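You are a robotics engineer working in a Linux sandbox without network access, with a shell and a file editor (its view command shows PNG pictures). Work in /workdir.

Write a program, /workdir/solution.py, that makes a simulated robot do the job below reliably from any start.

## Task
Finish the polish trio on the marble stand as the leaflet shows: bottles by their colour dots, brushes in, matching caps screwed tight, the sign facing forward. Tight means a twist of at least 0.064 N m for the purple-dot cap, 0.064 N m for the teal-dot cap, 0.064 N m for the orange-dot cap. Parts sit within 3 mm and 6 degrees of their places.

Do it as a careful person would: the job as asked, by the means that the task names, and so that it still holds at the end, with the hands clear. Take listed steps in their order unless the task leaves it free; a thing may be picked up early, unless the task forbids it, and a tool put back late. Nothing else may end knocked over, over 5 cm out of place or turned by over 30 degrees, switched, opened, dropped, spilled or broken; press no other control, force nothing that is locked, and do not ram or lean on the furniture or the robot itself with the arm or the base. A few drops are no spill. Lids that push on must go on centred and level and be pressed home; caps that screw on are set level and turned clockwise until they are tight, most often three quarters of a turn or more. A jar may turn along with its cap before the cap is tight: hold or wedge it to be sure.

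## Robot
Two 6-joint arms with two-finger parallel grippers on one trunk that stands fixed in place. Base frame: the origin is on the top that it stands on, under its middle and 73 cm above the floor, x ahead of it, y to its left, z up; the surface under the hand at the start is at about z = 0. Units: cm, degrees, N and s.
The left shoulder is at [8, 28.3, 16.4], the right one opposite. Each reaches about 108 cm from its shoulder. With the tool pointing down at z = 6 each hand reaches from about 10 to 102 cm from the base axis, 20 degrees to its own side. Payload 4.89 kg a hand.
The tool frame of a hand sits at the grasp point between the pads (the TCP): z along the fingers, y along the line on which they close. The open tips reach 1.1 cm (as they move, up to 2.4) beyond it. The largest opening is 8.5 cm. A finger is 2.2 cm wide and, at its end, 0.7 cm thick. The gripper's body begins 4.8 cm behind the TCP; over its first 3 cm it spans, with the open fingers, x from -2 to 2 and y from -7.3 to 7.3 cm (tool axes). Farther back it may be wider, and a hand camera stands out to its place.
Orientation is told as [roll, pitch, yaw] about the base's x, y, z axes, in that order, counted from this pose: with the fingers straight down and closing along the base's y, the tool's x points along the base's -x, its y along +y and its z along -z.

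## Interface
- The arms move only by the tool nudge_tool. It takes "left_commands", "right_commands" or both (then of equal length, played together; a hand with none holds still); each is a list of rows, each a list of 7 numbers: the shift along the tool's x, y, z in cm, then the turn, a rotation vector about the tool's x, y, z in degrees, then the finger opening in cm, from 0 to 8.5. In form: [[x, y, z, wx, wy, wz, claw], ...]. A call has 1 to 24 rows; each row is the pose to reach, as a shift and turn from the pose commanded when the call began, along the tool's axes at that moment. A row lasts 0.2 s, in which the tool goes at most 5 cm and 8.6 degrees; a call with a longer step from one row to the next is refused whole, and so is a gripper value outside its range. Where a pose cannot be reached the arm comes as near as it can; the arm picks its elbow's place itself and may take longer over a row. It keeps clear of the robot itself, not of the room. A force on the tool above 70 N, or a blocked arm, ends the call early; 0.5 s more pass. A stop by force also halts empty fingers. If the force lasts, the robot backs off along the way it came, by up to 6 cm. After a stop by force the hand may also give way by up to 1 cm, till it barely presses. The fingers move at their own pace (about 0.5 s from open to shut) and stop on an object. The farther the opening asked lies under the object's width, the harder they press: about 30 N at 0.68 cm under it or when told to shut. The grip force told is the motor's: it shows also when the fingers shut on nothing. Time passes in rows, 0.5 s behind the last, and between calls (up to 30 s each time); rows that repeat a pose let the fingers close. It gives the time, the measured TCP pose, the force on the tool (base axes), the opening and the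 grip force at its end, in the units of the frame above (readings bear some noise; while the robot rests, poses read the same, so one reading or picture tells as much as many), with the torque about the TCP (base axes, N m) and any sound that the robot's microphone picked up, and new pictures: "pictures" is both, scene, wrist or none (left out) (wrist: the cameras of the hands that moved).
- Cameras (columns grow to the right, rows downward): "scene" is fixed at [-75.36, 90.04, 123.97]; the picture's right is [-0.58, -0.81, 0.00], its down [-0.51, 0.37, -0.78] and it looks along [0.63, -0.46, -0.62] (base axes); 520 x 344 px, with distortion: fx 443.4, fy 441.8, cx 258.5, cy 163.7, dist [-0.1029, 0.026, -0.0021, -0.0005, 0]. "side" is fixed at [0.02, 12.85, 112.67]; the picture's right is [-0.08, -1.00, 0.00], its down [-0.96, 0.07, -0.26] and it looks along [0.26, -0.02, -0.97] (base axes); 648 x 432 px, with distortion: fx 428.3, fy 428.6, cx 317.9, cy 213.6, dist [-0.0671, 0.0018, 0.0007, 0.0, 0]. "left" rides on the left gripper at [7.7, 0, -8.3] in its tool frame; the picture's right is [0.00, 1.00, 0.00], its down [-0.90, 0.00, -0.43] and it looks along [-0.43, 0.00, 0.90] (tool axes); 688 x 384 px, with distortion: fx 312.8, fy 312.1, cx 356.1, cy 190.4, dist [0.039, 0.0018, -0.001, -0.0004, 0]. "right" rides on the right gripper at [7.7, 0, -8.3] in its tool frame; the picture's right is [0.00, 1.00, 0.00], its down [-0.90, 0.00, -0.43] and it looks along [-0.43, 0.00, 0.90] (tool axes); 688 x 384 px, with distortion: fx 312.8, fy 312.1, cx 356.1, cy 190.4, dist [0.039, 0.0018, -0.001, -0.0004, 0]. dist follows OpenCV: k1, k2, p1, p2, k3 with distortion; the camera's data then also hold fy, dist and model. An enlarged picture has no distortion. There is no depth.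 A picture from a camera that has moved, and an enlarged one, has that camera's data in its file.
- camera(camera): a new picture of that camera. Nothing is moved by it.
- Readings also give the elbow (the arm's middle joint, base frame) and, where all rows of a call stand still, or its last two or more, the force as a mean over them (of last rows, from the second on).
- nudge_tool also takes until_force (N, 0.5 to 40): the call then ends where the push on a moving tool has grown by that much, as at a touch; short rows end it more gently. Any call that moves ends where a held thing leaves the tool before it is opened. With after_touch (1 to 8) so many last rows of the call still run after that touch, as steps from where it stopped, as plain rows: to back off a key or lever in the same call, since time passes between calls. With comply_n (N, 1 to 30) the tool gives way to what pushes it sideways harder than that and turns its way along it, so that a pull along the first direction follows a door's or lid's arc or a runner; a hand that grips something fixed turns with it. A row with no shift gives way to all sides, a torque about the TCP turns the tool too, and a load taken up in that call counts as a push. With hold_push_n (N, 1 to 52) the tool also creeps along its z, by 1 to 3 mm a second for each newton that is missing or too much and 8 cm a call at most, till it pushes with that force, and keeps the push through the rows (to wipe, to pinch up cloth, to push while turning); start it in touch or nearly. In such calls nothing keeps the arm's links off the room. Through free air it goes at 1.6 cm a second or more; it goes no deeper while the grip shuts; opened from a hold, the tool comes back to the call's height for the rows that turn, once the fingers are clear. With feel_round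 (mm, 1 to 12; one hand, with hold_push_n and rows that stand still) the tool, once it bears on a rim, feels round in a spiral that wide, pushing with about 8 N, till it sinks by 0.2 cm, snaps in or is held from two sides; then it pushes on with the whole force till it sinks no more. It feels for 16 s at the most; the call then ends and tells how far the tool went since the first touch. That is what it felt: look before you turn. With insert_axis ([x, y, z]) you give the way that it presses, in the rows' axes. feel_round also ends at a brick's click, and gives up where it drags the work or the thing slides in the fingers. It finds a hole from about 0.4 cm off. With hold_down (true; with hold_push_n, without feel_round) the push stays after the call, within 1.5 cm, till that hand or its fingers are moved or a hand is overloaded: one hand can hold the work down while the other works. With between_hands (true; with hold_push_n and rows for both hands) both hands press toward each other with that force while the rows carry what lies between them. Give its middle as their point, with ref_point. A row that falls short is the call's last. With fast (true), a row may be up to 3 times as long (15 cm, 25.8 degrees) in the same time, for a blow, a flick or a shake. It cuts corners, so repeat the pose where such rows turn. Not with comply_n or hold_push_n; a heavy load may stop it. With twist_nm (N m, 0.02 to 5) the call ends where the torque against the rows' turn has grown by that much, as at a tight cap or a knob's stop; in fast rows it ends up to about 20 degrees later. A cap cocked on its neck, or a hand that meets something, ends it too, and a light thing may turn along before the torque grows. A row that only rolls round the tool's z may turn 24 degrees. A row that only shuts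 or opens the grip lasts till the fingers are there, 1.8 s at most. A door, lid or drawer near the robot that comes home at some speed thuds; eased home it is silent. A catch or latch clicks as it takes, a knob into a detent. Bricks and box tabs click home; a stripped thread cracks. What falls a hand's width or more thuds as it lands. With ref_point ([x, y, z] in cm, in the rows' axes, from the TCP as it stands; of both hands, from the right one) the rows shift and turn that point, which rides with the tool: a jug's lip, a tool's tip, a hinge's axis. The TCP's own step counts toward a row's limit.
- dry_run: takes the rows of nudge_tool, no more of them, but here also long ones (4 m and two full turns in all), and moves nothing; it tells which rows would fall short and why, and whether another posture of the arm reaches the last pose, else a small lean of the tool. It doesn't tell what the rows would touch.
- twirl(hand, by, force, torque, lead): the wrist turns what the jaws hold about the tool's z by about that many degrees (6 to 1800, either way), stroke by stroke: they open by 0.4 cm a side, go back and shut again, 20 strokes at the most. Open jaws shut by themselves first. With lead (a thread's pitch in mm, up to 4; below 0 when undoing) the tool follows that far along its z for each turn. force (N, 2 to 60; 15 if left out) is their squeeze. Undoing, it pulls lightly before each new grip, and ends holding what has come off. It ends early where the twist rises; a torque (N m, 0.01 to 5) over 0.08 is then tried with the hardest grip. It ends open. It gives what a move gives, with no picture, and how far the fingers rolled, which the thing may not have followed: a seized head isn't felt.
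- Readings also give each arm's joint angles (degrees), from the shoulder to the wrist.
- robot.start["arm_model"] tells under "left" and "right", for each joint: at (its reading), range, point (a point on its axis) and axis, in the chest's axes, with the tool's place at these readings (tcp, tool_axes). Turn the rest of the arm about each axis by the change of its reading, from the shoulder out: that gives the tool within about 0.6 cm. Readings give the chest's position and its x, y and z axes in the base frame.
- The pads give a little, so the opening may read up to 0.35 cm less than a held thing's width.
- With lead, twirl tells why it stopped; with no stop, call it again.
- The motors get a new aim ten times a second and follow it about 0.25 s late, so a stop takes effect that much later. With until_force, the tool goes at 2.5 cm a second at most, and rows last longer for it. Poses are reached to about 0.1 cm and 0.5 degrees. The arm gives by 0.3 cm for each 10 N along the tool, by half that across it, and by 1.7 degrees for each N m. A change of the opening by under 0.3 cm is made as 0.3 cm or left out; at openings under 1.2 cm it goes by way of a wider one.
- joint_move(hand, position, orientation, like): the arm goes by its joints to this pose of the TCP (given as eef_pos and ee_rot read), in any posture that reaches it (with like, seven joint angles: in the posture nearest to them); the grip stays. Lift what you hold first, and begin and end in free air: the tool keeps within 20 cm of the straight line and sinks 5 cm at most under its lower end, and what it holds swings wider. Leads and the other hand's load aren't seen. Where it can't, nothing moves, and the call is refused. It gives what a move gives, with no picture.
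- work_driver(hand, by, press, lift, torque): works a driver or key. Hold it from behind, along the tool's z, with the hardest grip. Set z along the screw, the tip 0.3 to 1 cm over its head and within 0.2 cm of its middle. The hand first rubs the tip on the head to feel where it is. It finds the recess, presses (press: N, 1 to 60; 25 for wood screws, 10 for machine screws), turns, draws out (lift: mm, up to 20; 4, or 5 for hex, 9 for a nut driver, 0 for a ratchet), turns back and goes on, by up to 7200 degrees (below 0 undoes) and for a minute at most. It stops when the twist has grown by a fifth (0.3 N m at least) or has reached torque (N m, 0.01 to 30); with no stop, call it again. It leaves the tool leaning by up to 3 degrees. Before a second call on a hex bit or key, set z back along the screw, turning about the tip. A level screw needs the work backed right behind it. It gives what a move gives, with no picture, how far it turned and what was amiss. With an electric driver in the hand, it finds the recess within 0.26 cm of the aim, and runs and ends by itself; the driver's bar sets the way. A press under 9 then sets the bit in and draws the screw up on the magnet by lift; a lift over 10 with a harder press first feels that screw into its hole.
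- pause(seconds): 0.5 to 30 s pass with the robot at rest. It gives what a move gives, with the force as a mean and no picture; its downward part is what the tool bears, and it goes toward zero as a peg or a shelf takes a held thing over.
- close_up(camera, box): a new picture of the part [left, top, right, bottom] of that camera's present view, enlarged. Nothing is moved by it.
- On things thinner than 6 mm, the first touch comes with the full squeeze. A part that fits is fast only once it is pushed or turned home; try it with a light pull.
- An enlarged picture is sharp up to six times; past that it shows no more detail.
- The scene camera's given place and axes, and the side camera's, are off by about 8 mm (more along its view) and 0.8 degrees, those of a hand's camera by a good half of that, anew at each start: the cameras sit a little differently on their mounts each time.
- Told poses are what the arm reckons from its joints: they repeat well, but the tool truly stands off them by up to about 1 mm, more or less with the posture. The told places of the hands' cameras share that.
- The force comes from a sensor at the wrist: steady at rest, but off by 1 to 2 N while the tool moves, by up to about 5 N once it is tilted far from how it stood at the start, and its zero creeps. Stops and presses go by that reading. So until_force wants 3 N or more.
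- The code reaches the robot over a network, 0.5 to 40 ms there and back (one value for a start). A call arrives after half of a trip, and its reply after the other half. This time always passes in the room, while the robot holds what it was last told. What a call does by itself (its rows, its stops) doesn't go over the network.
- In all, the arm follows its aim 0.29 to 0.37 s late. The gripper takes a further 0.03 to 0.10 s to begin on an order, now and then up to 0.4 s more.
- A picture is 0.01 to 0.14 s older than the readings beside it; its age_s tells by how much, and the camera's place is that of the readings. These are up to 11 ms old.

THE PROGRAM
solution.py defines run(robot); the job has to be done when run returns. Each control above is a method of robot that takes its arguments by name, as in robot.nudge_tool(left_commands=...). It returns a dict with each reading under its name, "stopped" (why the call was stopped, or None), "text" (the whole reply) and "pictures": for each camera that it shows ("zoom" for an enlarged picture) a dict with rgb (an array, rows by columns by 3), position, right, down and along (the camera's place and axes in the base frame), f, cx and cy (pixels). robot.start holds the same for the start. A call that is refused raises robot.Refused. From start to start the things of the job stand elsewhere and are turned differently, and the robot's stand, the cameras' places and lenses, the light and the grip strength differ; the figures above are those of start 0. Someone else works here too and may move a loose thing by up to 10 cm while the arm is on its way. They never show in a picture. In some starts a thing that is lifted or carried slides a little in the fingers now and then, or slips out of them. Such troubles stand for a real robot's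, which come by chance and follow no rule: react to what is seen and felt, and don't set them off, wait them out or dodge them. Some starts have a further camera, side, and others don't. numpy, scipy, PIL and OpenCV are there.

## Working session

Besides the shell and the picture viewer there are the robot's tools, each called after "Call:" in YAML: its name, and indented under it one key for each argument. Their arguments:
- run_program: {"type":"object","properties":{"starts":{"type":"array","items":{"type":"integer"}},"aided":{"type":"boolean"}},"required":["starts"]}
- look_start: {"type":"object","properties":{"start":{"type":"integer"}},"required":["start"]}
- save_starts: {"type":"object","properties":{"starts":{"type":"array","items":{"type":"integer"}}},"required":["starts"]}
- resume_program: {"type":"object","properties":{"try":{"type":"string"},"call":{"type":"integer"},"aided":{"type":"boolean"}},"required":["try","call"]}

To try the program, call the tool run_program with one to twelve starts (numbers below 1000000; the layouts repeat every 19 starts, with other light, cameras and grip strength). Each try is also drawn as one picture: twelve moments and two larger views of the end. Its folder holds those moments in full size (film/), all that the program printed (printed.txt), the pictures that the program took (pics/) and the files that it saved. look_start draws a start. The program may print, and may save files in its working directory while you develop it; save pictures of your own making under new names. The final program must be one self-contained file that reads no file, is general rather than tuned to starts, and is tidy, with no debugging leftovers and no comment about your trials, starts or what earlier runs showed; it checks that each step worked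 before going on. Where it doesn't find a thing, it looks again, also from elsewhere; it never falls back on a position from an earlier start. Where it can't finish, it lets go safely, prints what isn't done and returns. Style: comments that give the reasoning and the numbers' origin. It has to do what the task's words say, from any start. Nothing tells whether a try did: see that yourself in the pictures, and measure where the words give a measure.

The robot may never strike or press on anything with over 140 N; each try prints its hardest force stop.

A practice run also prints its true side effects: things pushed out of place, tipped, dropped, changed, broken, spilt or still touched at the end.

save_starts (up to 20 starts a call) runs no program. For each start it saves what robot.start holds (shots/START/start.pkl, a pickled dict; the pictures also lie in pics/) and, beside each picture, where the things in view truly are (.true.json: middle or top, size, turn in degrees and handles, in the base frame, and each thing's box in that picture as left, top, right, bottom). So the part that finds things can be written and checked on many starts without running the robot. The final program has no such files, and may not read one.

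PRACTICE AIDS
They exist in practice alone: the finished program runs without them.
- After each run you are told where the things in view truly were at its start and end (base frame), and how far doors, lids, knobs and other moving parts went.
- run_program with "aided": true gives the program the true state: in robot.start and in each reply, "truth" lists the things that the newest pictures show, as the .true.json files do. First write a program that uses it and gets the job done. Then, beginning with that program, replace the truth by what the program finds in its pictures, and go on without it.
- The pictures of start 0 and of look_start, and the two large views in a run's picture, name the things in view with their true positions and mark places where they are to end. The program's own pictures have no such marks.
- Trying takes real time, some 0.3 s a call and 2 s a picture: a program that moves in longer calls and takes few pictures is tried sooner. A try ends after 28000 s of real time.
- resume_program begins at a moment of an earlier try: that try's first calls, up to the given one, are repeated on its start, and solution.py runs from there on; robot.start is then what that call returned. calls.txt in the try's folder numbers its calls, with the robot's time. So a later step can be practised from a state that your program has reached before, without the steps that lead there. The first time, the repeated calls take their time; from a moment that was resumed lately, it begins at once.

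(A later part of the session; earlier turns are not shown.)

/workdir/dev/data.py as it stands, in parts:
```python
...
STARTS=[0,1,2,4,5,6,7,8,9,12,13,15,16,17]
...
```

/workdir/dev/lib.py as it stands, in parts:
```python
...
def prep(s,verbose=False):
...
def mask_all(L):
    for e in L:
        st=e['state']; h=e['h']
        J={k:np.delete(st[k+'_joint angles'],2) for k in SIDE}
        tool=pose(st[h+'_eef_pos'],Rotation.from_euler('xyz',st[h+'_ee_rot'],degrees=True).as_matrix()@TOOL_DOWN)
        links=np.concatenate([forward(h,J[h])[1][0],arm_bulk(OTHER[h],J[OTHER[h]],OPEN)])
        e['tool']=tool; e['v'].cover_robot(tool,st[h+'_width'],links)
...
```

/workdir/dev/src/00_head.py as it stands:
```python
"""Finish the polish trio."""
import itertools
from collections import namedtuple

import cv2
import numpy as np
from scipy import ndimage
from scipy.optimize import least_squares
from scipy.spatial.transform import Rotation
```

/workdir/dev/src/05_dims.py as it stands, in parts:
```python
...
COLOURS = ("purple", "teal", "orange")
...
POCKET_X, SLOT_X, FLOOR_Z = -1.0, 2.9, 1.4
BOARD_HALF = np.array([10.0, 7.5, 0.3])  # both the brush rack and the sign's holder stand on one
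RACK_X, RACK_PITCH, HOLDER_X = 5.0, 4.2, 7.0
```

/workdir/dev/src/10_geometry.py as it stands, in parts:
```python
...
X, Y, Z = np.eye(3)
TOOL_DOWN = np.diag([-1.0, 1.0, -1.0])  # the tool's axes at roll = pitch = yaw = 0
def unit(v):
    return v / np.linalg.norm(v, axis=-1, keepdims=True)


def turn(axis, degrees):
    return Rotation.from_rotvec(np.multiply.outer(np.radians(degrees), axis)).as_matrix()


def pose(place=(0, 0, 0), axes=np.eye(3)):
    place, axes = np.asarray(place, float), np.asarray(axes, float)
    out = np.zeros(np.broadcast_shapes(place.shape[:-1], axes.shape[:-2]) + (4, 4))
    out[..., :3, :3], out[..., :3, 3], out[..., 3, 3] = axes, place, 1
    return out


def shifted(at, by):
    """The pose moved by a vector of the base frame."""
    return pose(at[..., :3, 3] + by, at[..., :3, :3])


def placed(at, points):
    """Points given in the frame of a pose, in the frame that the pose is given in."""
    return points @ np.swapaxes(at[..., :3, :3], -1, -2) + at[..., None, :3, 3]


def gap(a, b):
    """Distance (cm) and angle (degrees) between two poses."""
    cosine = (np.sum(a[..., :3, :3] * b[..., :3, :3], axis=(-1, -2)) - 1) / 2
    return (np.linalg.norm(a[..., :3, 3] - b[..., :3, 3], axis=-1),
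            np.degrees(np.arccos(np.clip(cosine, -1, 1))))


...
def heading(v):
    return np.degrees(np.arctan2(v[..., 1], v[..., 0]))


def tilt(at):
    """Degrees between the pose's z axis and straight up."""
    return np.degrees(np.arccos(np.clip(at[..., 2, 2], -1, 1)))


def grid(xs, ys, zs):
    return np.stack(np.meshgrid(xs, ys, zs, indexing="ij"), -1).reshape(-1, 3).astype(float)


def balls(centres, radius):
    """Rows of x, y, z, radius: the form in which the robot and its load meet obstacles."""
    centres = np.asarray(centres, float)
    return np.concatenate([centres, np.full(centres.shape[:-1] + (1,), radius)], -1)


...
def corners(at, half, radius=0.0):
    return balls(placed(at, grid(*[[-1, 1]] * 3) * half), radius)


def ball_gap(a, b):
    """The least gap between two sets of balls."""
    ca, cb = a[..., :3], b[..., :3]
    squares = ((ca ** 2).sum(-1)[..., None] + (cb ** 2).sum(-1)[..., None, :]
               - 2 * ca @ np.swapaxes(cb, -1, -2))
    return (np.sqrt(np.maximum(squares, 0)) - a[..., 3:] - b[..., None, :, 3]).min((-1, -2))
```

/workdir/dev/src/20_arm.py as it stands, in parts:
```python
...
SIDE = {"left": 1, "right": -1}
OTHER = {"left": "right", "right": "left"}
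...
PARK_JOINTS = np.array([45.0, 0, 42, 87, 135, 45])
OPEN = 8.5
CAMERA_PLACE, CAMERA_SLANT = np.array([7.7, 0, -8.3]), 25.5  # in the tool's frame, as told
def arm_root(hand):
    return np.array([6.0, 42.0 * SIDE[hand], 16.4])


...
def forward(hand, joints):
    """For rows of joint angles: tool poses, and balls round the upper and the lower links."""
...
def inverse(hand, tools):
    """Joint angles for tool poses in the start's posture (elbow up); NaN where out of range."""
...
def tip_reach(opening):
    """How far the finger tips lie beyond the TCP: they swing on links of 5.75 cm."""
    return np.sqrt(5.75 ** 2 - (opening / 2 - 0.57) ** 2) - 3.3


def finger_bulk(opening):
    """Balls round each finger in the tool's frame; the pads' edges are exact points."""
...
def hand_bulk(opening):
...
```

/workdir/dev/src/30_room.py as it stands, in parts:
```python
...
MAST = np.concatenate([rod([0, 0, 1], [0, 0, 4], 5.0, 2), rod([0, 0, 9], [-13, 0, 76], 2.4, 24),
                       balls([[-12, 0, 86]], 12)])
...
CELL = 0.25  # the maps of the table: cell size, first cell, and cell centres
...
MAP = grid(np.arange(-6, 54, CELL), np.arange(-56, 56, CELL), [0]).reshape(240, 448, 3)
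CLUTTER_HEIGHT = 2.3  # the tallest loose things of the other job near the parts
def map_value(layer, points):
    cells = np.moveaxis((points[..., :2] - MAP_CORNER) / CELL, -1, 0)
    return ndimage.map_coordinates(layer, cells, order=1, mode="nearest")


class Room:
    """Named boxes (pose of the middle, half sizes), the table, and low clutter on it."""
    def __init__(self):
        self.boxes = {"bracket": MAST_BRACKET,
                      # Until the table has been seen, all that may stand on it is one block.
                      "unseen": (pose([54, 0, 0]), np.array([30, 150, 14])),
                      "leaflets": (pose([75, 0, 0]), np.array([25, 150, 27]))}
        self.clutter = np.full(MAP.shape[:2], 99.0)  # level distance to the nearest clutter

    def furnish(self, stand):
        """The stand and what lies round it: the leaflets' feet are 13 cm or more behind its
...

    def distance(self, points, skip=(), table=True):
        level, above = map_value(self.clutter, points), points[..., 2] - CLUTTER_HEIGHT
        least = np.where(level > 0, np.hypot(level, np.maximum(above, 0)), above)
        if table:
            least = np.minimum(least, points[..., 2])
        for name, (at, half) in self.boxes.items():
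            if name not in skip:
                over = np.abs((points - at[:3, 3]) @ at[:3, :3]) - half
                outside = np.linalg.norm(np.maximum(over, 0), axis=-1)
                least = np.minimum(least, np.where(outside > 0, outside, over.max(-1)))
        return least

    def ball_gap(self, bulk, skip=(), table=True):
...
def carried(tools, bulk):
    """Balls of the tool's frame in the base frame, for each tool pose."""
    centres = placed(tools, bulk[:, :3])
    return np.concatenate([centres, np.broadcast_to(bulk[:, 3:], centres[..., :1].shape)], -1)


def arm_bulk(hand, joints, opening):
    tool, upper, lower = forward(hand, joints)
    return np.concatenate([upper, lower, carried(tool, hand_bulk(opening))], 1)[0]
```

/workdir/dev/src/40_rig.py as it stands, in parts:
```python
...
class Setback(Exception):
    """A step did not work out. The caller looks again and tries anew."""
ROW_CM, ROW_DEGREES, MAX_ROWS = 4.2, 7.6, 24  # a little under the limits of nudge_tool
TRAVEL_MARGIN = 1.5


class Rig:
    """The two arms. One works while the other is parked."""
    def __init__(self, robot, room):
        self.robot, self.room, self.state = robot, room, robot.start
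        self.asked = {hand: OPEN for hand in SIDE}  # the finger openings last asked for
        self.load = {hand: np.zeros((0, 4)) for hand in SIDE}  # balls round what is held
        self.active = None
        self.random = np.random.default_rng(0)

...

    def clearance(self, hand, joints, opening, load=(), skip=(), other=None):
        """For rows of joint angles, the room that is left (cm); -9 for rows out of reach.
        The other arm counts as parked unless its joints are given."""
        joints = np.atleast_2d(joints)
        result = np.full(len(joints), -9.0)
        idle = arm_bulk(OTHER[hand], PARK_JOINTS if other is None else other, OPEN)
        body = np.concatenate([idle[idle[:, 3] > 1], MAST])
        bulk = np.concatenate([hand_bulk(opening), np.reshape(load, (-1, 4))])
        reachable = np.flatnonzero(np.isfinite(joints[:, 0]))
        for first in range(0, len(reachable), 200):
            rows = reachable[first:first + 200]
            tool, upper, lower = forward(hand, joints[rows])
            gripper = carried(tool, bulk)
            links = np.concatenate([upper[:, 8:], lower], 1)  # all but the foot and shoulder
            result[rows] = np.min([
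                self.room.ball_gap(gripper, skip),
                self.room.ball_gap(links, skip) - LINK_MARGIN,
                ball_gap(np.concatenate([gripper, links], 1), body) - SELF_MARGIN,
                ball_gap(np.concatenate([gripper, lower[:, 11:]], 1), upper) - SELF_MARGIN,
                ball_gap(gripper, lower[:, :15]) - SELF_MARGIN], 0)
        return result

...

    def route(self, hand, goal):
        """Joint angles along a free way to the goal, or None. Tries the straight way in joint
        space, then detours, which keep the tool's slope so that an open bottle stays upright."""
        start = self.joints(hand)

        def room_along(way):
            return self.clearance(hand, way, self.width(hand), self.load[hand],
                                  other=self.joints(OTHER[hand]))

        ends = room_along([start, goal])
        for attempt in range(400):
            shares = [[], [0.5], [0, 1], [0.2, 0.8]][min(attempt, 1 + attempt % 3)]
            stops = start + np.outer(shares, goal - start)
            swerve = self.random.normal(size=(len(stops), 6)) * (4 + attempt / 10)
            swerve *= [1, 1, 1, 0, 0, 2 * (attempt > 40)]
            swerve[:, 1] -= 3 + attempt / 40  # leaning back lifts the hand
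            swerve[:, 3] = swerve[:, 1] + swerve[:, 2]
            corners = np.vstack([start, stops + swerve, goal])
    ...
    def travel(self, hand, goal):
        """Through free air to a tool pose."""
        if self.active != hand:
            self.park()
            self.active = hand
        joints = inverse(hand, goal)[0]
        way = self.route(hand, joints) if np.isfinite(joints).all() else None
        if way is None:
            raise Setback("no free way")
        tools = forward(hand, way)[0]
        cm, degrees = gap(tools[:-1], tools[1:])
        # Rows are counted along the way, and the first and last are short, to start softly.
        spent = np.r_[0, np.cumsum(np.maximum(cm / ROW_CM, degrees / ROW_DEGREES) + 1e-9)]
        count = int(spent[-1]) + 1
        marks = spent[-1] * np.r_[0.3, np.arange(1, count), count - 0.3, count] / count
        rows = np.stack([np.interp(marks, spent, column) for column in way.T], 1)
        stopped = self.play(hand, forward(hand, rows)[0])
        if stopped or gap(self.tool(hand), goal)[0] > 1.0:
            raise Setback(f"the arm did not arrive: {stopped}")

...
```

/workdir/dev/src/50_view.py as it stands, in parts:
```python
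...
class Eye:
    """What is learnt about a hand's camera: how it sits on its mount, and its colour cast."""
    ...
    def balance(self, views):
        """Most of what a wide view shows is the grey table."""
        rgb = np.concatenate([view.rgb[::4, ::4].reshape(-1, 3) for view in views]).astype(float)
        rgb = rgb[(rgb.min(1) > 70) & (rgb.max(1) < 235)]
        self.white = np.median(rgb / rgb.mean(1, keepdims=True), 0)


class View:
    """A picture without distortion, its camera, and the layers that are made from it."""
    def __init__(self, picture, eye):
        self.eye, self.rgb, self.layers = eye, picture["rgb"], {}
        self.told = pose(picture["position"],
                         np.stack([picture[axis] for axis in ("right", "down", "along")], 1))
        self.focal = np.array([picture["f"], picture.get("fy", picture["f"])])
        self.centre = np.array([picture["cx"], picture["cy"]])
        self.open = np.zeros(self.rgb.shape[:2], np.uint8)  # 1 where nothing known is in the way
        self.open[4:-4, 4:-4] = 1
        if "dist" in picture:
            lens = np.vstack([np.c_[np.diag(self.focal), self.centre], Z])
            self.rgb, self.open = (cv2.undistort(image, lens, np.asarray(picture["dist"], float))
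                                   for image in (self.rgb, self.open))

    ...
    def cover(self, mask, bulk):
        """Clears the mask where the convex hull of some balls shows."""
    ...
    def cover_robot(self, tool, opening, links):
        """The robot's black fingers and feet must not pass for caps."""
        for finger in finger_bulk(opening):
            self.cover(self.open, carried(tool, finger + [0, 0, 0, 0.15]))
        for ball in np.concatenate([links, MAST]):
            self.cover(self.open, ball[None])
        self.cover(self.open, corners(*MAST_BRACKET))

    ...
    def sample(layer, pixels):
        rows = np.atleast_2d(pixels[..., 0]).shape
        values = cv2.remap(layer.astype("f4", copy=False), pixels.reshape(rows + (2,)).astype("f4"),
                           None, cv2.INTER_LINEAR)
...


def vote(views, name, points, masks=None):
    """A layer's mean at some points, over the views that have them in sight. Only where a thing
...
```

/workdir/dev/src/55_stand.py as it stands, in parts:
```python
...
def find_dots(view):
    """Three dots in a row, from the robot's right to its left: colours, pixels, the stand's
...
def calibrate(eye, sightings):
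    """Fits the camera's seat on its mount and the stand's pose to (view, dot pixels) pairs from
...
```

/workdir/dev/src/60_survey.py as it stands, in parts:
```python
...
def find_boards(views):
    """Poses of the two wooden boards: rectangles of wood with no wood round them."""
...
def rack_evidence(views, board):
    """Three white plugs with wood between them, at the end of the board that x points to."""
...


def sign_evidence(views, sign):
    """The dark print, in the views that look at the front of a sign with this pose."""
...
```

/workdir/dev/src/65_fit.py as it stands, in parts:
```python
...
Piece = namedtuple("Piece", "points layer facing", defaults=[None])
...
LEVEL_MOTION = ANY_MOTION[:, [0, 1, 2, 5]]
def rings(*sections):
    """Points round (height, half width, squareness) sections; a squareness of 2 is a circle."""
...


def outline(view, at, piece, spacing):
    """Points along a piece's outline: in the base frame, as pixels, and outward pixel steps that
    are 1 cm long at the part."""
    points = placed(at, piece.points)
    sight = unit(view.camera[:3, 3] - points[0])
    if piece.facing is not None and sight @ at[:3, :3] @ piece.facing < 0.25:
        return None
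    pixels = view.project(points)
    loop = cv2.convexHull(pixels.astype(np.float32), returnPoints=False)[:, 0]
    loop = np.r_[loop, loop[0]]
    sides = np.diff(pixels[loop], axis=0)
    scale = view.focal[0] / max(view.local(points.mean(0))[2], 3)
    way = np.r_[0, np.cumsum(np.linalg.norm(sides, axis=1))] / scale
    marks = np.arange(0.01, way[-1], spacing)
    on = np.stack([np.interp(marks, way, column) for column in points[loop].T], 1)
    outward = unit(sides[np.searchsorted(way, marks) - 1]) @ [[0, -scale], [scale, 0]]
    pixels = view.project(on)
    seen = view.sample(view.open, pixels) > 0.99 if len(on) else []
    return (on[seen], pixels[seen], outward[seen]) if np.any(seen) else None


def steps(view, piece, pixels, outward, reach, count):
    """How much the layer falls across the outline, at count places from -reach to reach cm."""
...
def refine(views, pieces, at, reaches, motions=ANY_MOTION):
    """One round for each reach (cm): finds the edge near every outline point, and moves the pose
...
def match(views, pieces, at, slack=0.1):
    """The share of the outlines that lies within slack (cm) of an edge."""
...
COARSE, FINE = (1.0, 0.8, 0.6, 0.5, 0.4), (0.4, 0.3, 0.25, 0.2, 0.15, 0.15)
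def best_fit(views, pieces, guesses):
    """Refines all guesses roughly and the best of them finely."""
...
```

```bash
cd /workdir && python3 - <<'E'
def sub(p,a,b):
    s=open(p).read(); assert a in s,(p,a); open(p,'w').write(s.replace(a,b))
# geometry
sub('dev/src/10_geometry.py','''def tilt(at):
    """Degrees between the pose's z axis and straight up."""
    return np.degrees(np.arccos(np.clip(at[..., 2, 2], -1, 1)))
''','''def tilt(at):
    """Degrees between the pose's z axis and straight up."""
    return np.degrees(np.arccos(np.clip(at[..., 2, 2], -1, 1)))


def lean(tool):
    """Degrees between the fingers and straight down."""
    return 180 - tilt(tool)
''')
# room
sub('dev/src/30_room.py','''                      "leaflets": (pose([75, 0, 0]), np.array([25, 150, 27]))}''',
'''                      "leaflets": (pose([75, 0, 0]), np.array([25, 150, 27])),
                      "wall": (pose([0, -73, 0]), np.array([150, 20, 150]))}''')
sub('dev/src/30_room.py','''    def distance(self, points, skip=(), table=True):
        level, above = map_value(self.clutter, points), points[..., 2] - CLUTTER_HEIGHT
        least = np.where(level > 0, np.hypot(level, np.maximum(above, 0)), above)
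        if table:
            least = np.minimum(least, points[..., 2])
        for name, (at, half) in self.boxes.items():
            if name not in skip:
                over = np.abs((points - at[:3, 3]) @ at[:3, :3]) - half
                outside = np.linalg.norm(np.maximum(over, 0), axis=-1)
                least = np.minimum(least, np.where(outside > 0, outside, over.max(-1)))
        return least
''','''    def near(self, point, reach, skip=()):
        return [box for name, box in self.boxes.items()
                if name not in skip and box_distance(point, *box) < reach]

    def distance(self, points, skip=(), table=True):
        """From points to the nearest thing; past 8 cm it may be told too large."""
        level, above = map_value(self.clutter, points), points[..., 2] - CLUTTER_HEIGHT
        least = np.where(level > 0, np.hypot(level, np.maximum(above, 0)), above)
        if table:
            least = np.minimum(least, points[..., 2])
        low, high = points.reshape(-1, 3).min(0), points.reshape(-1, 3).max(0)
        for box in self.near((low + high) / 2, np.linalg.norm(high - low) / 2 + 8, skip):
            least = np.minimum(least, box_distance(points, *box))
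        return least

    def support(self, point):
        """The height of what a small thing at this place stands on."""
        return max([0] + [at[2, 3] + half[2] for name, (at, half) in self.boxes.items()
                          if name in ("rack board", "sign board", "stand")
                          and box_distance(np.r_[point[:2], at[2, 3]], at, half) < 0])
''')
sub('dev/src/10_geometry.py','''def ball_gap(a, b):''','''def box_distance(points, at, half):
    """From points to a box, given by the pose of its middle and its half sizes; < 0 inside."""
    over = np.abs((points - at[:3, 3]) @ at[:3, :3]) - half
    outside = np.linalg.norm(np.maximum(over, 0), axis=-1)
    return np.where(outside > 0, outside, over.max(-1))


def box_blocks(eye, points, at, half):
    """Whether a box is in the way from the eye to the points."""
    origin, rays = (eye - at[:3, 3]) @ at[:3, :3], (points - eye) @ at[:3, :3] + 1e-9
    near, far = (-half - origin) / rays, (half - origin) / rays
    enter, leave = np.minimum(near, far).max(-1), np.maximum(near, far).min(-1)
    return np.maximum(enter, 0) < np.minimum(leave, 1)


def ball_gap(a, b):''')
sub('dev/src/50_view.py','''        self.open[4:-4, 4:-4] = 1
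''','''        self.open[4:-4, 4:-4] = 1
        self.boxes = []  # known things that may hide some of what the picture was taken for
''')
sub('dev/src/65_fit.py','''    seen = view.sample(view.open, pixels) > 0.99 if len(on) else []
    return (on[seen], pixels[seen], outward[seen]) if np.any(seen) else None
''','''    seen = view.sample(view.open, pixels) > 0.99
    for box, half in view.boxes:  # a little smaller than they are, as the part may touch them
        seen &= ~box_blocks(view.camera[:3, 3], on, box, half - 0.1)
    return (on[seen], pixels[seen], outward[seen]) if seen.any() else None
''')
sub('dev/src/65_fit.py','marks = np.arange(0.01, way[-1], spacing)','marks = np.arange(way[-1] / 100, way[-1], spacing)')
# rig
sub('dev/src/40_rig.py','''    def route(self, hand, goal):
        """Joint angles along a free way to the goal, or None. Tries the straight way in joint
        space, then detours, which keep the tool's slope so that an open bottle stays upright."""
        start = self.joints(hand)

        def room_along(way):
            return self.clearance(hand, way, self.width(hand), self.load[hand],
                                  other=self.joints(OTHER[hand]))

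''','''    def route(self, hand, start, goal, opening, load, skip=(), other=None):
        """Joint angles along a free way from start to goal, or None. Tries the straight way in
        joint space, then detours, which keep the tool's slope so that a bottle stays upright."""
        bulk = np.concatenate([hand_bulk(opening), load])

        def room_along(way):
            lowest = (carried(forward(hand, way)[0], bulk) @ [0, 0, 1, -1]).min(1)
            return np.minimum(self.clearance(hand, way, opening, load, skip, other),
                              lowest - LOOSE_HEIGHT)

''')
sub('dev/src/40_rig.py','''        way = self.route(hand, joints) if np.isfinite(joints).all() else None
        if way is None:
            raise Setback("no free way")
''','''        if not np.isfinite(joints).all():
            raise Setback("out of reach")
        way = self.route(hand, self.joints(hand), joints, self.width(hand), self.load[hand],
                         other=self.joints(OTHER[hand]))
        if way is None:
            raise Setback("no free way")
''')
sub('dev/src/40_rig.py','''TRAVEL_MARGIN = 1.5
''','''TRAVEL_MARGIN = 1.5
LOOSE_HEIGHT = 5.9  # of a bottle on a board; someone may have put one anywhere, so travel above it
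EMPTY = np.zeros((0, 4))
''')
sub('dev/src/40_rig.py','''{hand: np.zeros((0, 4)) for hand in SIDE}''','''{hand: EMPTY for hand in SIDE}''')
sub('dev/src/40_rig.py','load=(), skip=(), other=None):\n        """For rows','load=EMPTY, skip=(), other=None):\n        """For rows')
sub('dev/src/40_rig.py','np.reshape(load, (-1, 4))','load')
E
cat > dev/src/70_parts.py <<'E'
# ---------------------------------------------------------------------------------------------
# The parts: how they look, how they can be held, and where they belong.
# ---------------------------------------------------------------------------------------------
# A way to hold a part: the tool's possible axes in the part's frame, points that stand for the
# surface which the pads should cover, and the width between the pads.
Grip = namedtuple("Grip", "axes contact width")
# A sort of part: its box, its pieces (the layer None is the part's own colour) and grips; the
# step in degrees after which it looks the same; its place in the stand's frame, for the middle
# pocket; how deep it goes in there; and how far the hand may lean while it puts it in.
Kind = namedtuple("Kind", "name half pieces grips step seat entry seat_lean")
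ROUND, LEANS = 15, np.arange(-120, 121, 7.5)


def across(step, leans=LEANS, first=0):
    """Tool axes that close across a part's axis, from above or leaning."""
    azimuths = turn(Z, np.arange(first, 360, step))
    return (azimuths[:, None] @ turn(Y, leans) @ TOOL_DOWN).reshape(-1, 3, 3)


BOTTLE = Kind(
    "bottle", np.array([1.45, 1.45, 2.65]),
    [Piece(rings((0.78, 0.85, 5.7), (1.6, 1.03, 5.7), (2.4, 1.15, 5.7), (3.52, 1.2, 4.1),
                 (3.8, 1.12, 3.9), (4.1, 0.45, 2)), None),  # the polish
     Piece(rings((0.08, 1.46, 8), (3.75, 1.42, 10), (4.1, 1.37, 5), (4.2, 0.65, 2)), "any"),
     Piece(rings((4.21, 0.39, 2)), "dark", Z)],  # the hole under the neck
    [Grip(across(90), grid(*[np.linspace(-1.1, 1.1, 6)] * 2, np.linspace(0.3, 3.9, 13)), 2.9)],
    90, np.array([POCKET_X, 0, FLOOR_Z]), 1.4, 31)
BRUSH = Kind(
    "brush", np.array([0.5, 0.5, 2.94]),
    [Piece(rings((4.35, 0.55, 2), (4.5, 0.55, 2), (5.88, 0.43, 2)), "any"),  # the plug
     Piece(rings((5.88, 0.42, 2)), "light", Z),
     Piece(rings((0, 0.15, 2), (0.4, 0.22, 2), (1.3, 0.15, 2)), "dark")],  # the bristles
    [Grip(across(ROUND), np.linspace(4.7 * Z, 5.85 * Z, 12), 0.88)],
    ROUND, np.array([POCKET_X, 0, 2.4]), 4.3, 61)
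# A cap is only put on from straight above, as it is screwed down in the same grip. One that lies
# against a wall can be taken by its ends.
CAP = Kind(
    "cap", np.array([0.98, 0.98, 1.83]),
    [Piece(rings((0, 0.92, 2), (3.6, 0.94, 2), (3.66, 0.86, 2)), "dark"),
     Piece(rings((3.66, 0.83, 2)), "light", Z),  # the white ring round the dot
     Piece(rings((0.03, 0.62, 2)), "dark", -Z)],  # the bore
    [Grip(across(ROUND), np.linspace(0.2 * Z, 3.5 * Z, 23), 1.96),
     Grip(np.concatenate([turn(Z, np.arange(0, 360, ROUND)) @ turn(X, side) @ TOOL_DOWN
                          for side in (-90, 90)]), rings((1.83, 0.78, 2)), 3.66)],
    ROUND, np.array([POCKET_X, 0, 6.0]), 2.3, 1)
CAP_TIGHT_Z = 5.7  # of its rim, after about 490 degrees
SIGN = Kind(
    "sign", np.array([0.15, 5.5, 5.75]),
    [Piece(grid([-0.15], [-5.5, 5.5], [0, 11.5]), "dark", -X)],  # the print
    [Grip(across(180, [0], 90), grid([0], np.linspace(-0.9, 0.9, 7), np.linspace(8.7, 11.3, 14)),
          0.3)],
    360, np.array([SLOT_X, 0, FLOOR_Z]), 1.4, 1)


class Part:
    """A part as it was last seen. A cap's colour is None until its dot has been seen."""

    def __init__(self, kind, colour, at):
        self.kind, self.colour, self.at = kind, colour, at
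        self.hand = None  # the hand whose camera measured the pose
        self.setbacks = 0

    def __str__(self):
        return f"{self.colour} {self.kind.name}" if self.colour else self.kind.name

    @property
    def pieces(self):
        return [piece._replace(layer=piece.layer or self.colour) for piece in self.kind.pieces]

    @property
    def box(self):
        return self.at @ pose(Z * self.kind.half[2]), self.kind.half

    @property
    def middle(self):
        return self.box[0][:3, 3]

    def load(self, grasp):
        """Points all over the part's box, in the frame of a tool that has this pose on it."""
        half = self.kind.half
        points = grid(*[np.linspace(-h, h, int(h / 0.8) + 2) for h in half]) + Z * half[2]
        return balls(placed(np.linalg.inv(grasp), points), 0)

    def guesses(self, views, floor):
        """Poses to start a fit from: as expected, standing there, and in all sorts of attitudes
        round the spot nearby at which most of the pictures show the part's surface."""
        if self.kind is SIGN:
            return [self.at]
        if self.kind is BRUSH and tilt(self.at) < 20:
            return list(shifted(self.at, grid(*[[0, -0.35, 0.35]] * 2, [0])))
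        offsets = grid(*[np.arange(-8, 9) * 0.3] * 3).reshape(17, 17 * 17, 3)
        votes = vote(views, self.pieces[0].layer, self.middle + offsets).reshape(17, 17, 17)
        spot = self.middle + offsets.reshape(-1, 3)[ndimage.gaussian_filter(votes, 2).argmax()]
        standing = turn(Z, [0, 30, 60] if self.kind is BOTTLE else [0])
        fallen = turn(Z, np.arange(0, 360, 30))[:, None] @ turn(Y, [45, 90])
        axes = np.concatenate([standing, fallen.reshape(-1, 3, 3), turn(Y, [180])])
        return [self.at, *pose(np.r_[self.middle[:2], floor], standing),
                *pose(spot, axes) @ pose(-Z * self.kind.half[2])]

    def fit(self, views, floor):
        """Takes the pose from close views. Returns how well the outlines match."""
        at = best_fit(views, self.pieces, self.guesses(views, floor))
        if self.kind is CAP:
            at = refine(views, self.pieces, self.read_cap(views, at), FINE[2:])
        if tilt(at) < 4:  # it stands; the fit's own tilt is uncertain by 2 degrees
            top = placed(at, 2 * Z[None] * self.kind.half)[0]
            at = pose(top - 2 * Z * self.kind.half, turn(Z, heading(at[:3, 0])))
            at = refine(views, self.pieces, at, FINE[3:], LEVEL_MOTION)
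        if self.kind.step == ROUND:  # a round part's y axis is taken to be level
            side = unit(np.cross(Z, at[:3, 2]) + 1e-3 * Y)
            side = unit(side - (side @ at[:3, 2]) * at[:3, 2])
            at = pose(at[:3, 3], np.stack([np.cross(side, at[:3, 2]), side, at[:3, 2]], 1))
        self.at = at
        return match(views, self.pieces, at)

    def read_cap(self, views, at):
        """The cap's pose with the right end up; notes the dot's colour if it shows. An end that
        is seen and has no colour is the open one."""
        ends, marks = [at, at @ pose(2 * Z * CAP.half, turn(X, 180))], []
        for end in ends:
            dot = placed(end, rings((3.66, 0.3, 2), (3.66, 0.55, 2)))
            facing = [view for view in views
                      if unit(view.camera[:3, 3] - dot[0]) @ end[:3, 2] > 0.3]
            paints = [max([0] + [vote([view] * 2, colour, dot).mean() for view in facing])
                      for colour in COLOURS]
            if max(paints) > 0.2:
                self.colour = COLOURS[np.argmax(paints)]
                return end
            marks.append(len(facing))
        return ends[np.argmin(marks)]

    def stays(self, view):
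        """Whether one more picture shows the part where it is believed to be."""
        across_sight = np.vstack([view.camera[:3, :2], np.zeros((3, 2))])
        seen = refine([view], self.pieces, self.at, FINE, across_sight)
        return gap(seen, self.at)[0] < 0.2 and match([view], self.pieces, seen) > 0.5


E
cat > dev/src/75_plan.py <<'E'
# ---------------------------------------------------------------------------------------------
# Planning: one grasp that is free both where the part is and where it is to go.
# ---------------------------------------------------------------------------------------------
# Where a part may go: for each hand a stack of level frames; the turns about the vertical and
# the attitudes that it may have in them; how deep it goes in; how far the hand may lean there.
Goal = namedtuple("Goal", "name places turns attitudes entry lean")
Plan = namedtuple("Plan", "score goal hand grasp width opening target")
MAX_LEAN = 61  # further over, the gripper's body meets the table
FINGER_MARGIN = 0.12  # parts and fixtures are measured to about 1 mm
APPROACH, RETREAT, RELEASE_GAP = 7.0, 6.0, 0.5
SIDE_GAPS = np.array([0, 0.35, 0.6, 1.0])  # between a pad and the part on the way in
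# Where the middle of the contact surface may lie, across the pad and behind its tip.
PAD_OFFSETS = grid(np.arange(-6, 7) * 0.2, [0], -np.arange(-4, 14) * 0.15)


def backed(tool, cm):
    return tool @ pose(np.multiply.outer(cm, -Z))


def lift_height(part, at, entry):
    """How far to raise a part from a pose: out of any hole, and above all loose things."""
    lowest = corners(at @ pose(Z * part.kind.half[2]), part.kind.half)[:, 2].min()
    return max(entry + 2.0, LOOSE_HEIGHT + TRAVEL_MARGIN - lowest)


def best_grasp(room, part, grip, axes, attitude, entry):
    """For given tool axes, the best place of the pads on the part: score, the tool's pose in the
    part's frame, and the opening to come in with. None if the fingers have no room."""
    middle, tip = grip.contact.mean(0), tip_reach(grip.width)
    on_pad = (grip.contact - middle) @ axes + PAD_OFFSETS[:, None]
    share = ((np.abs(on_pad[..., 0]) < 1.0) & (on_pad[..., 2] < -0.05)
             & (on_pad[..., 2] > -3.6)).mean(1)
    grasps = pose(middle - (PAD_OFFSETS + tip * Z) @ axes.T, axes)
    fingers = np.concatenate(finger_bulk(grip.width))
    # At the goal the fingers stay above the table, or above the rim of what the part goes into.
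    headroom = (carried(attitude @ grasps, fingers) @ [0, 0, 1, -1]).min(1) - entry
    good = (share > 0.25) & (headroom > FINGER_MARGIN)
    if not good.any():
        return None
    share, grasps, headroom = share[good], grasps[good], headroom[good]
    free = np.minimum.accumulate([
        room.ball_gap(carried(part.at @ grasps, np.concatenate(finger_bulk(grip.width + 2 * side))),
                      [part]) for side in SIDE_GAPS])[1:]
    score = (2 * np.minimum(share, 0.55) + 0.3 * share - 0.15 * np.abs(PAD_OFFSETS[good, 0])
             + 1.5 * np.minimum(free, 0.4) + np.minimum(headroom, 0.4)
             + 0.4 * SIDE_GAPS[1:, None] - 99 * (free < FINGER_MARGIN))
    side, best = np.unravel_index(score.argmax(), score.shape)
    if score[side, best] < 0:
        return None
    return score[side, best], grasps[best], grip.width + 2 * SIDE_GAPS[side + 1]


def complete(rig, part, goal, hand, grasp, width, opening, attitude):
    """Checks a grasp for a whole arm and chooses where the part goes. Returns a score and the
    target pose, or None."""
    def free(tools, opening):
        return rig.clearance(hand, inverse(hand, tools), opening, skip=[part])

    pick = part.at @ grasp
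    lifted = shifted(pick, np.outer([0.3, 0.6, 1], Z) * lift_height(part, part.at, part.kind.entry))
    least = min(free(backed(pick, np.linspace(0, APPROACH, 6)), opening).min(),
                free(lifted, width).min())
    if least < FINGER_MARGIN:
        return None
    start = inverse(hand, lifted[-1])[0]
    targets = (goal.places[hand][:, None] @ pose(axes=turn(Z, goal.turns)) @ attitude)
    score = -0.03 * np.arange(len(targets)).repeat(len(goal.turns))  # the best places come first
    targets = targets.reshape(-1, 4, 4)
    tools = targets @ grasp
    hovers = shifted(tools, Z * lift_height(part, targets[0], goal.entry))
    for poses, opening in ((tools, width + 2 * RELEASE_GAP), (hovers, width),
                           (backed(tools, RETREAT), width + 2 * RELEASE_GAP)):
        alive = np.flatnonzero(score > -9)
        room = free(poses[alive], opening)
        score[alive] += np.where(room > FINGER_MARGIN, 0.3 * np.minimum(room, 1.5), -99)
    ends = inverse(hand, hovers)
    # Short ways are best, and a wrist with room to roll both ways.
    score -= np.nan_to_num(np.abs(ends - start).max(1) / 400
                           + np.maximum(np.abs(ends[:, 5]) - 90, 0) / 100)
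    for best in np.argsort(-score)[:3]:
        if score[best] > -9 and rig.route(hand, start, ends[best], width, part.load(grasp),
                                          [part]) is not None:
            return score[best] + min(least, 0.5), targets[best]
    return None


def find_plan(rig, part, goal, hands):
    """The best way to bring a part to a goal, or None. After a setback chance has a say, so that
    the next try differs."""
    options = []
    for grip in part.kind.grips:
        for axes in grip.axes[lean(part.at[:3, :3] @ grip.axes) < MAX_LEAN]:
            attitude = goal.attitudes[lean(goal.attitudes[:, :3, :3] @ axes).argmin()]
            leans = np.array([lean(at[:3, :3] @ axes) for at in (part.at, attitude)])
            found = leans[1] < goal.lean and best_grasp(rig.room, part, grip, axes, attitude,
                                                        goal.entry)
            if found:
                # Jaws that close on a slope shove the part along the table.
                slope = abs((part.at[:3, :3] @ axes)[2, 1])
                score = (found[0] - ((leans / 60) ** 2).sum() / 2 - slope
                         + 0.1 * part.setbacks * rig.random.normal())
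                options.append((score, found[1], grip.width, found[2], attitude))
    plans = []
    for score, grasp, width, opening, attitude in sorted(options, key=lambda option: -option[0]):
        for hand in hands:
            found = complete(rig, part, goal, hand, grasp, width, opening, attitude)
            if found:
                # An arm reckons a little wrong, so the one that measured the part fits it best.
                plans.append(Plan(score + found[0] + 0.5 * (hand == part.hand), goal, hand, grasp,
                                  width, opening, found[1]))
        if len(plans) >= 12 and any(plan.hand == part.hand for plan in plans) or len(plans) >= 20:
            break
    return max(plans, key=lambda plan: plan.score, default=None)


def free_places(room, stand, part):
    """Frames on the table and the boards with room all round, those near the stand first."""
    spots = grid(np.arange(10, stand[0, 3] + 8, 2.0), np.arange(-30, 31, 2.0), [0])
    ring = rings((0, 2.6, 2))[::5]
    floors = np.array([[room.support(point) for point in spot + ring] for spot in spots])
    spots[:, 2] = floors[:, 0]
    feet = np.concatenate([MAST[:1], balls([arm_root(hand) * [1, 1, 0] for hand in SIDE], 7.4)])
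    space = np.minimum(room.distance(spots + Z, [part, "rack board", "sign board"], table=False),
                       ball_gap(balls(spots[:, None], 0), feet))
    score = np.minimum(space, 7) - np.linalg.norm(spots - stand[:3, 3], axis=1) / 10
    score[(np.ptp(floors, axis=1) > 0) | (spots[:, 2] > 1) | (space < 3.5)] = -99
    chosen = []
    while len(chosen) < 10 and score.max() > -99:
        chosen.append(spots[score.argmax()])
        score[np.linalg.norm(spots - chosen[-1], axis=1) < 4.5] = -99
    return pose(np.reshape(chosen, (-1, 3)))


E
cat > dev/src/80_scout.py <<'E'
# ---------------------------------------------------------------------------------------------
# Looking: where to hold the camera, and what is known of the table.
# ---------------------------------------------------------------------------------------------
AIM = 19.0  # degrees from the fingers: what is looked at shows a little above their tips
CLOSE = 21.0  # cm: about 15 pixels of the camera to a cm, and the fingers stay 10 cm up
# Wide views for the left hand (mirrored for the right): x, y, slant, azimuth, from 46 cm.
SURVEY = [(27, 22, -6, 0), (27, 2, -6, 0), (13, 4, 4, -80), (20, -15, 14, -90)]
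GOOD_MATCH = 0.62  # true poses match by 0.7 or more, other things by 0.5 or less


def viewpoints(target, distance, slant, azimuth):
    """Tool poses from which the camera sees the target, slant degrees from straight above."""
    axes = turn(Z, azimuth) @ turn(Y, AIM - np.asarray(slant, float)) @ TOOL_DOWN
    ahead = np.multiply.outer(distance, turn(Y, -AIM) @ Z) + CAMERA_PLACE
    return pose(target - (axes @ ahead[..., None])[..., 0], axes)


class Scout:
    def __init__(self, rig):
        self.rig, self.room = rig, rig.room
        self.eyes = {hand: Eye() for hand in SIDE}
        self.stands = {}  # the stand's pose as each arm reckons it
        self.dots = None  # their colours, from the robot's right to its left
        self.parts = []

    def note(self, part):
        if part not in self.parts:
            self.parts.append(part)
        self.room.boxes[part] = part.box

    def forget(self, part):
        self.parts = [other for other in self.parts if other is not part]
        self.room.boxes.pop(part, None)

    def known(self, kind):
        return [part for part in self.parts if part.kind is kind]

    def picture(self, hand, target=None, size=None, skip=()):
        """A whole picture, or an enlarged one that is size cm wide at the target."""
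        rig, tool = self.rig, self.rig.tool(hand)
        if target is None:
            view = View(rig.robot.camera(camera=hand)["pictures"][hand], self.eyes[hand])
        else:
            lens = rig.robot.start["pictures"][hand]
            frame = np.array(lens["rgb"].shape[1::-1])
            camera = tool @ pose(CAMERA_PLACE, turn(Y, -CAMERA_SLANT) @ turn(Z, 90))
            local = (target - camera[:3, 3]) @ camera[:3, :3]
            half = frame / 2 * np.clip(size * lens["f"] / local[2] / frame[0], 1 / 6, 1)
            middle = np.clip([lens["cx"], lens["cy"]] + lens["f"] * local[:2] / local[2],
                             half, frame - half)
            box = np.r_[middle - half, middle + half].round().astype(int).tolist()
            view = View(rig.robot.close_up(camera=hand, box=box)["pictures"]["zoom"],
                        self.eyes[hand])
            view.boxes = self.room.near(target, 9, skip)
        links = np.concatenate([forward(hand, rig.joints(hand))[1][0],
                                arm_bulk(OTHER[hand], rig.joints(OTHER[hand]), OPEN)])
        view.cover_robot(tool, rig.width(hand), links)
        return view

    def vantage(self, hand, target, distances, slants, skip):
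        """The tool poses from which a hand's camera has a clear view of the target, their joint
        angles, and the directions from the target to the camera."""
        tools = viewpoints(target, *grid(distances, slants, np.arange(0, 360, 15)).T)
        joints = inverse(hand, tools)
        cameras = placed(tools, CAMERA_PLACE[None])[:, 0]
        sight = np.linspace(target + 2.5 * unit(cameras - target), cameras, 20, axis=1)
        robot = np.concatenate([MAST] + [forward(arm, PARK_JOINTS)[1][0, :5] for arm in SIDE])
        good = ((self.rig.clearance(hand, joints, self.rig.width(hand)) > TRAVEL_MARGIN)
                & (self.room.distance(sight, skip, table=False).min(1) > 0.7)
                & (ball_gap(balls(sight, 1.5), robot) > 0))
        return tools[good], joints[good], unit(cameras - target)[good]

    def look(self, hand, target, size, count, distances=(CLOSE,), slants=(19, 32, 45), skip=(),
             facing=None, earlier=()):
        """Up to count pictures of the target from directions that differ from each other and
        from those of earlier views; with facing, only from that side."""
        tools, joints, ways = self.vantage(hand, target, distances, slants, skip)
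        left = np.ones(len(tools), bool) if facing is None else ways @ facing > 0.4
        views = []
        while len(views) < count and left.any():
            taken = [unit(view.camera[:3, 3] - target) for view in [*earlier, *views]]
            apart = np.degrees(np.arccos(np.minimum(ways @ np.reshape(taken, (-1, 3)).T, 1)))
            score = (apart.min(1, initial=45) - 8 * ways[:, 2]
                     - np.abs(joints - self.rig.joints(hand)).max(1) / 12)
            best = np.where(left, score, -np.inf).argmax()
            left[best] = False
            try:
                self.rig.travel(hand, tools[best])
            except Setback:
                continue
            views.append(self.picture(hand, target, size, skip))
        return views

    def best_hand(self, target, skip=()):
        """The hand with the most vantage points; changing hands takes time."""
        return max(SIDE, key=lambda hand: (1.3 if hand == self.rig.active else 1) * len(
            self.vantage(hand, target, [CLOSE], [19, 32, 45], skip)[0]))

    def survey(self, jitter=0.0):
        """Wide views of all of the table, from both hands; with jitter (cm), from new places."""
        views = []
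        for hand in sorted(SIDE, key=lambda hand: hand != self.rig.active):
            for x, y, slant, azimuth in SURVEY + jitter * self.rig.random.normal(size=(4, 4)):
                target = np.array([x, y * SIDE[hand], 0])
                try:
                    self.rig.travel(hand, viewpoints(target, 46, slant, azimuth * SIDE[hand]))
                except Setback:
                    continue
                views.append(self.picture(hand))
        return views

    def find_stand(self, views):
        """Finds the stand in wide views, then calibrates both cameras on its dots."""
        for eye in self.eyes.values():
            eye.balance([view for view in views if view.eye is eye] or views)
        found = [dots for dots in map(find_dots, views) if dots]
        agreed = [sum(gap(dots[2], other[2])[0] < 2.5 for other in found) for dots in found]
        if max(agreed, default=0) < 2:
            raise Setback("the stand was not seen")
        self.dots, _, rough = found[np.argmax(agreed)]
        self.room.furnish(rough)
        for hand in sorted(SIDE, key=lambda hand: hand != self.rig.active):
            sightings, middle = [], placed(rough, DOTS)[1]
            for distance in (25, 25, 25, 34, 25, 34, 25, 30, 28, 32):
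                for view in self.look(hand, middle, 25, 1, [distance], (0, 19, 32, 45),
                                      earlier=[view for view, _ in sightings]):
                    dots = find_dots(view)
                    if dots and dots[0] == self.dots and gap(dots[2], rough)[0] < 4:
                        sightings.append((view, dots[1]))
                if len(sightings) >= 5:
                    self.stands[hand], misfit = calibrate(self.eyes[hand], sightings)
                    if misfit < 0.06:
                        break
            if hand not in self.stands:
                raise Setback(f"the {hand} camera could not be calibrated")
        self.room.furnish(self.stands[hand])

    def find_fixtures(self, views):
        """The rack with its brushes, and the holder with the sign."""
        ends = [board @ pose(axes=turn(Z, end)) for board in find_boards(views) for end in (0, 180)]
        if len(ends) < 4:
            raise Setback("the boards were not seen")
        rack = max(ends, key=lambda end: rack_evidence(views, end))
        holder, sign = max(((end, end @ pose([HOLDER_X, 0, 2 * BOARD_HALF[2]], turn(Z, facing)))
                            for end in ends if gap(end, rack)[0] > 1 for facing in (0, 180)),
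                           key=lambda pair: sign_evidence(views, pair[1]))
        self.room.boxes.pop("unseen", None)
        self.room.boxes.update({
            "rack board": (rack @ pose(Z * BOARD_HALF[2]), BOARD_HALF),
            "sign board": (holder @ pose(Z * BOARD_HALF[2]), BOARD_HALF),
            "rack": (rack @ pose([RACK_X, 0, RACK_HALF[2]]), RACK_HALF),
            "holder": (holder @ pose([HOLDER_X, 0, HOLDER_HALF[2]]), HOLDER_HALF)})
        self.note(Part(SIGN, None, sign))
        for hole in (-1, 0, 1):
            self.note(Part(BRUSH, None, rack @ pose([RACK_X, hole * RACK_PITCH, RACK_BRUSH_Z])))

    def inspect(self, part, hand=None):
        """Measures a part from close by. If it is not there, it is forgotten."""
        skip = [part]
        target = placed(part.at, part.kind.pieces[0].points).mean(0)
        hand = hand or self.best_hand(target, skip)
        if part.kind is SIGN:
            how = dict(size=27, distances=[28], slants=(32, 45), facing=-part.at[:3, 0])
        else:
            how = dict(size=15)
        views, quality = [], 0
        for count in (3, 1, 1):
            views += self.look(hand, target, count=count, skip=skip, earlier=views, **how)
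            if len(views) < 2:
                continue
            trial = copy.copy(part)
            quality = trial.fit(views, self.room.support(target))
            if quality < 0.4 or quality > 0.75 and (trial.colour or part.kind is not CAP):
                break
        if quality < GOOD_MATCH:
            self.forget(part)
            return False
        part.at, part.colour, part.hand = trial.at, trial.colour, hand
        self.note(part)
        return True

    def search(self, kind, views):
        """Looks closely at the likeliest places in wide views, till all of a kind are known."""
        for colour in COLOURS if kind is BOTTLE else [None]:
            for place in likely_places(views, kind, colour)[:3 if colour else 7]:
                have = [part for part in self.known(kind) if colour in (None, part.colour)]
                if len(have) >= (1 if colour else 3):
                    break
                taken = [name for name in self.room.boxes
                         if isinstance(name, Part) and name.kind in (BOTTLE, kind)
                         and box_distance(place, *name.box) < 0.4]
                if not taken and self.room.distance(place[None], table=False)[0] > -0.3:
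                    part = Part(kind, colour, pose(place - Z * kind.half[2]))
                    if self.inspect(part) and any(
                            other is not part and np.linalg.norm(other.middle - part.middle) < 1
                            for other in self.known(kind)):
                        self.forget(part)

    def map_clutter(self, views):
        """Whatever has a colour or is black, and is none of the known things, is in the way."""
        masks = [view.open.copy() for view in views]
        for view, mask in zip(views, masks):
            for at, half in self.room.boxes.values():
                if half.max() < 20:
                    view.cover(mask, corners(at, half, 0.25))
        points = MAP + 1.7 * Z
        taken = np.maximum(vote(views, "gaudy", points, masks), vote(views, "dark", points, masks))
        taken = ndimage.binary_closing(ndimage.binary_opening(taken > 0.5), iterations=3)
        self.room.clutter = (ndimage.distance_transform_edt(~taken) - 0.5) * CELL


E
cat >> dev/src/60_survey.py <<'E'
def likely_places(views, kind, colour):
    """Where the middle of a loose part may be, the likeliest place first."""
    # A clue: the layer, its height when the part lies or stands on the table or a board, the
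    # blur (cm) that suits its size, its weight, and the height of the part's middle then.
    clues = {"bottle": [(colour, z, 0.6, 1.0, z) for z in (1.5, 2.4, 3.2)],
             "cap": [("dark", z, 0.5, 1.2, z) for z in (1.0, 1.6)]
             + [(dot, z, 0.3, 0.8, z - 1.8) for dot in COLOURS for z in (3.7, 4.3)]}[kind.name]
    scores = np.array([weight * ndimage.gaussian_filter(vote(views, layer, MAP + z * Z),
                                                        blur / CELL)
                       for layer, z, blur, weight, _ in clues])
    best = scores.max(0)
    peaks = (best == ndimage.maximum_filter(best, int(3.5 / CELL))) & (best > 0.25)
    places = MAP[peaks] + np.outer([clues[i][4] for i in scores.argmax(0)[peaks]], Z)
    return places[np.argsort(-best[peaks])]


E
cat >> dev/src/05_dims.py <<'E'
E
python3 - <<'E'
def sub(p,a,b):
    s=open(p).read(); assert a in s,(p,a); open(p,'w').write(s.replace(a,b))
sub('/workdir/dev/src/05_dims.py','RACK_X, RACK_PITCH, HOLDER_X = 5.0, 4.2, 7.0\n','''RACK_X, RACK_HALF, RACK_PITCH, RACK_BRUSH_Z = 5.0, np.array([1.6, 6.8, 2.9]), 4.2, 1.4
HOLDER_X, HOLDER_HALF = 7.0, np.array([1.6, 6.9, 1.3])

''')
sub('/workdir/dev/src/00_head.py','import itertools','import copy\nimport itertools')
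E
cat > dev/t.py <<'E'
exec(open('dev/lib.py').read())
for s in STARTS:
    L,T,eyes,stands=prep(s); mask_all([e for e in L if e['tag']=='survey'])
    V=[e['v'] for e in L if e['tag']=='survey']; t=time.time(); o=[]
    room=Room(); room.furnish(stands['left']); del room.boxes['unseen']
    def name(p,key):
        x=min([x for x in T if key in x['name']],key=lambda x:np.linalg.norm(p-x['centre'])); d=np.linalg.norm(p-x['centre'])
        return '%.1f'%d if d<1.5 else 'x%s'%p[:2].round()
    for c in COLOURS: o.append(c[0]+':'+','.join(name(p,'polish bottle') for p in likely_places(V,BOTTLE,c)[:2]))
    B=[x['centre'] for x in T if 'polish bottle' in x['name']]
    o.append('caps:'+','.join([name(p,'cap') for p in likely_places(V,CAP,None) if room.distance(p[None],table=False)[0]>-.3 and np.linalg.norm(B-p,axis=1).min()>2.5][:6]))
    print(s,'%.1f'%(time.time()-t),*o)
E
python3 dev/t.py
```

```text
0 1.0 p:0.4,x[33. 30.] t:0.1,x[22. 30.] o:x[30. 30.],0.4 caps:1.2,1.1,x[29. 29.],x[28. 49.],0.4,x[22. 29.]
1 0.9 p:x[32. 30.],0.2 t:x[22. 30.],0.4 o:x[30. 30.],0.1 caps:0.2,0.8,x[29. 29.],0.9,x[27. 49.],x[32. 30.]
2 1.0 p:x[32. 30.],0.2 t:x[22. 30.],0.2 o:x[30. 30.],0.3 caps:1.1,1.2,x[29. 29.],x[22. 29.],x[28. 49.],0.1
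4 0.9 p:0.2,x[32. 30.] t:x[22. 30.],0.2 o:x[30. 30.],0.4 caps:1.3,0.2,0.7,x[29. 29.],x[27. 49.],x[22. 29.]
5 0.9 p:0.2,x[32. 36.] t:x[22. 36.],0.2 o:x[30. 35.],0.1 caps:1.3,1.2,x[29. 34.],0.1,x[22. 34.],x[32. 34.]
6 0.8 p:x[28. 41.],0.4 t:x[17. 41.],0.2 o:x[24. 40.],0.4 caps:0.3,x[24. 38.],0.9,x[18. 38.],0.2,x[28. 39.]
7 0.9 p:0.1,x[32. 30.] t:x[22. 30.],0.1 o:x[30. 30.],0.3 caps:0.2,0.8,x[27. 49.],x[29. 29.],0.8,x[22. 29.]
8 0.9 p:x[27. 36.],0.1 t:x[17. 36.],1.1 o:0.4,x[24. 34.] caps:0.9,x[24. 34.],0.9,0.9,x[27. 34.],x[17. 33.]
9 0.9 p:x[28. 30.],0.2 t:x[17. 30.],0.9 o:x[24. 30.],0.4 caps:1.0,0.5,x[24. 29.],1.1,x[28. 30.],x[22. 49.]
12 1.0 p:0.6,x[32. 30.] t:x[22. 30.],0.2 o:x[30. 30.],0.9 caps:0.6,x[29. 29.],x[28. 49.],0.2,1.2,x[32. 30.]
13 1.0 p:0.3,x[33. 30.] t:x[22. 30.],1.0 o:x[29. 31.],1.0 caps:1.4,0.7,1.1,x[29. 30.],x[27. 50.],x[22. 30.]
15 0.8 p:x[32. 41.],0.3 t:x[22. 41.],0.6 o:x[29. 41.],0.5 caps:1.0,0.7,0.5,x[29. 38.],x[22. 39.],x[32. 38.]
16 1.0 p:0.8,x[32. 25.] t:x[22. 26.],0.1 o:x[29. 25.],0.6 caps:1.3,x[29. 24.],0.8,0.1,x[27. 44.],x[32. 25.]
17 1.0 p:0.2,x[28. 26.] t:x[17. 26.],0.2 o:x[24. 25.],1.0 caps:0.3,0.9,x[24. 24.],0.7,x[22. 44.],x[28. 25.]
```

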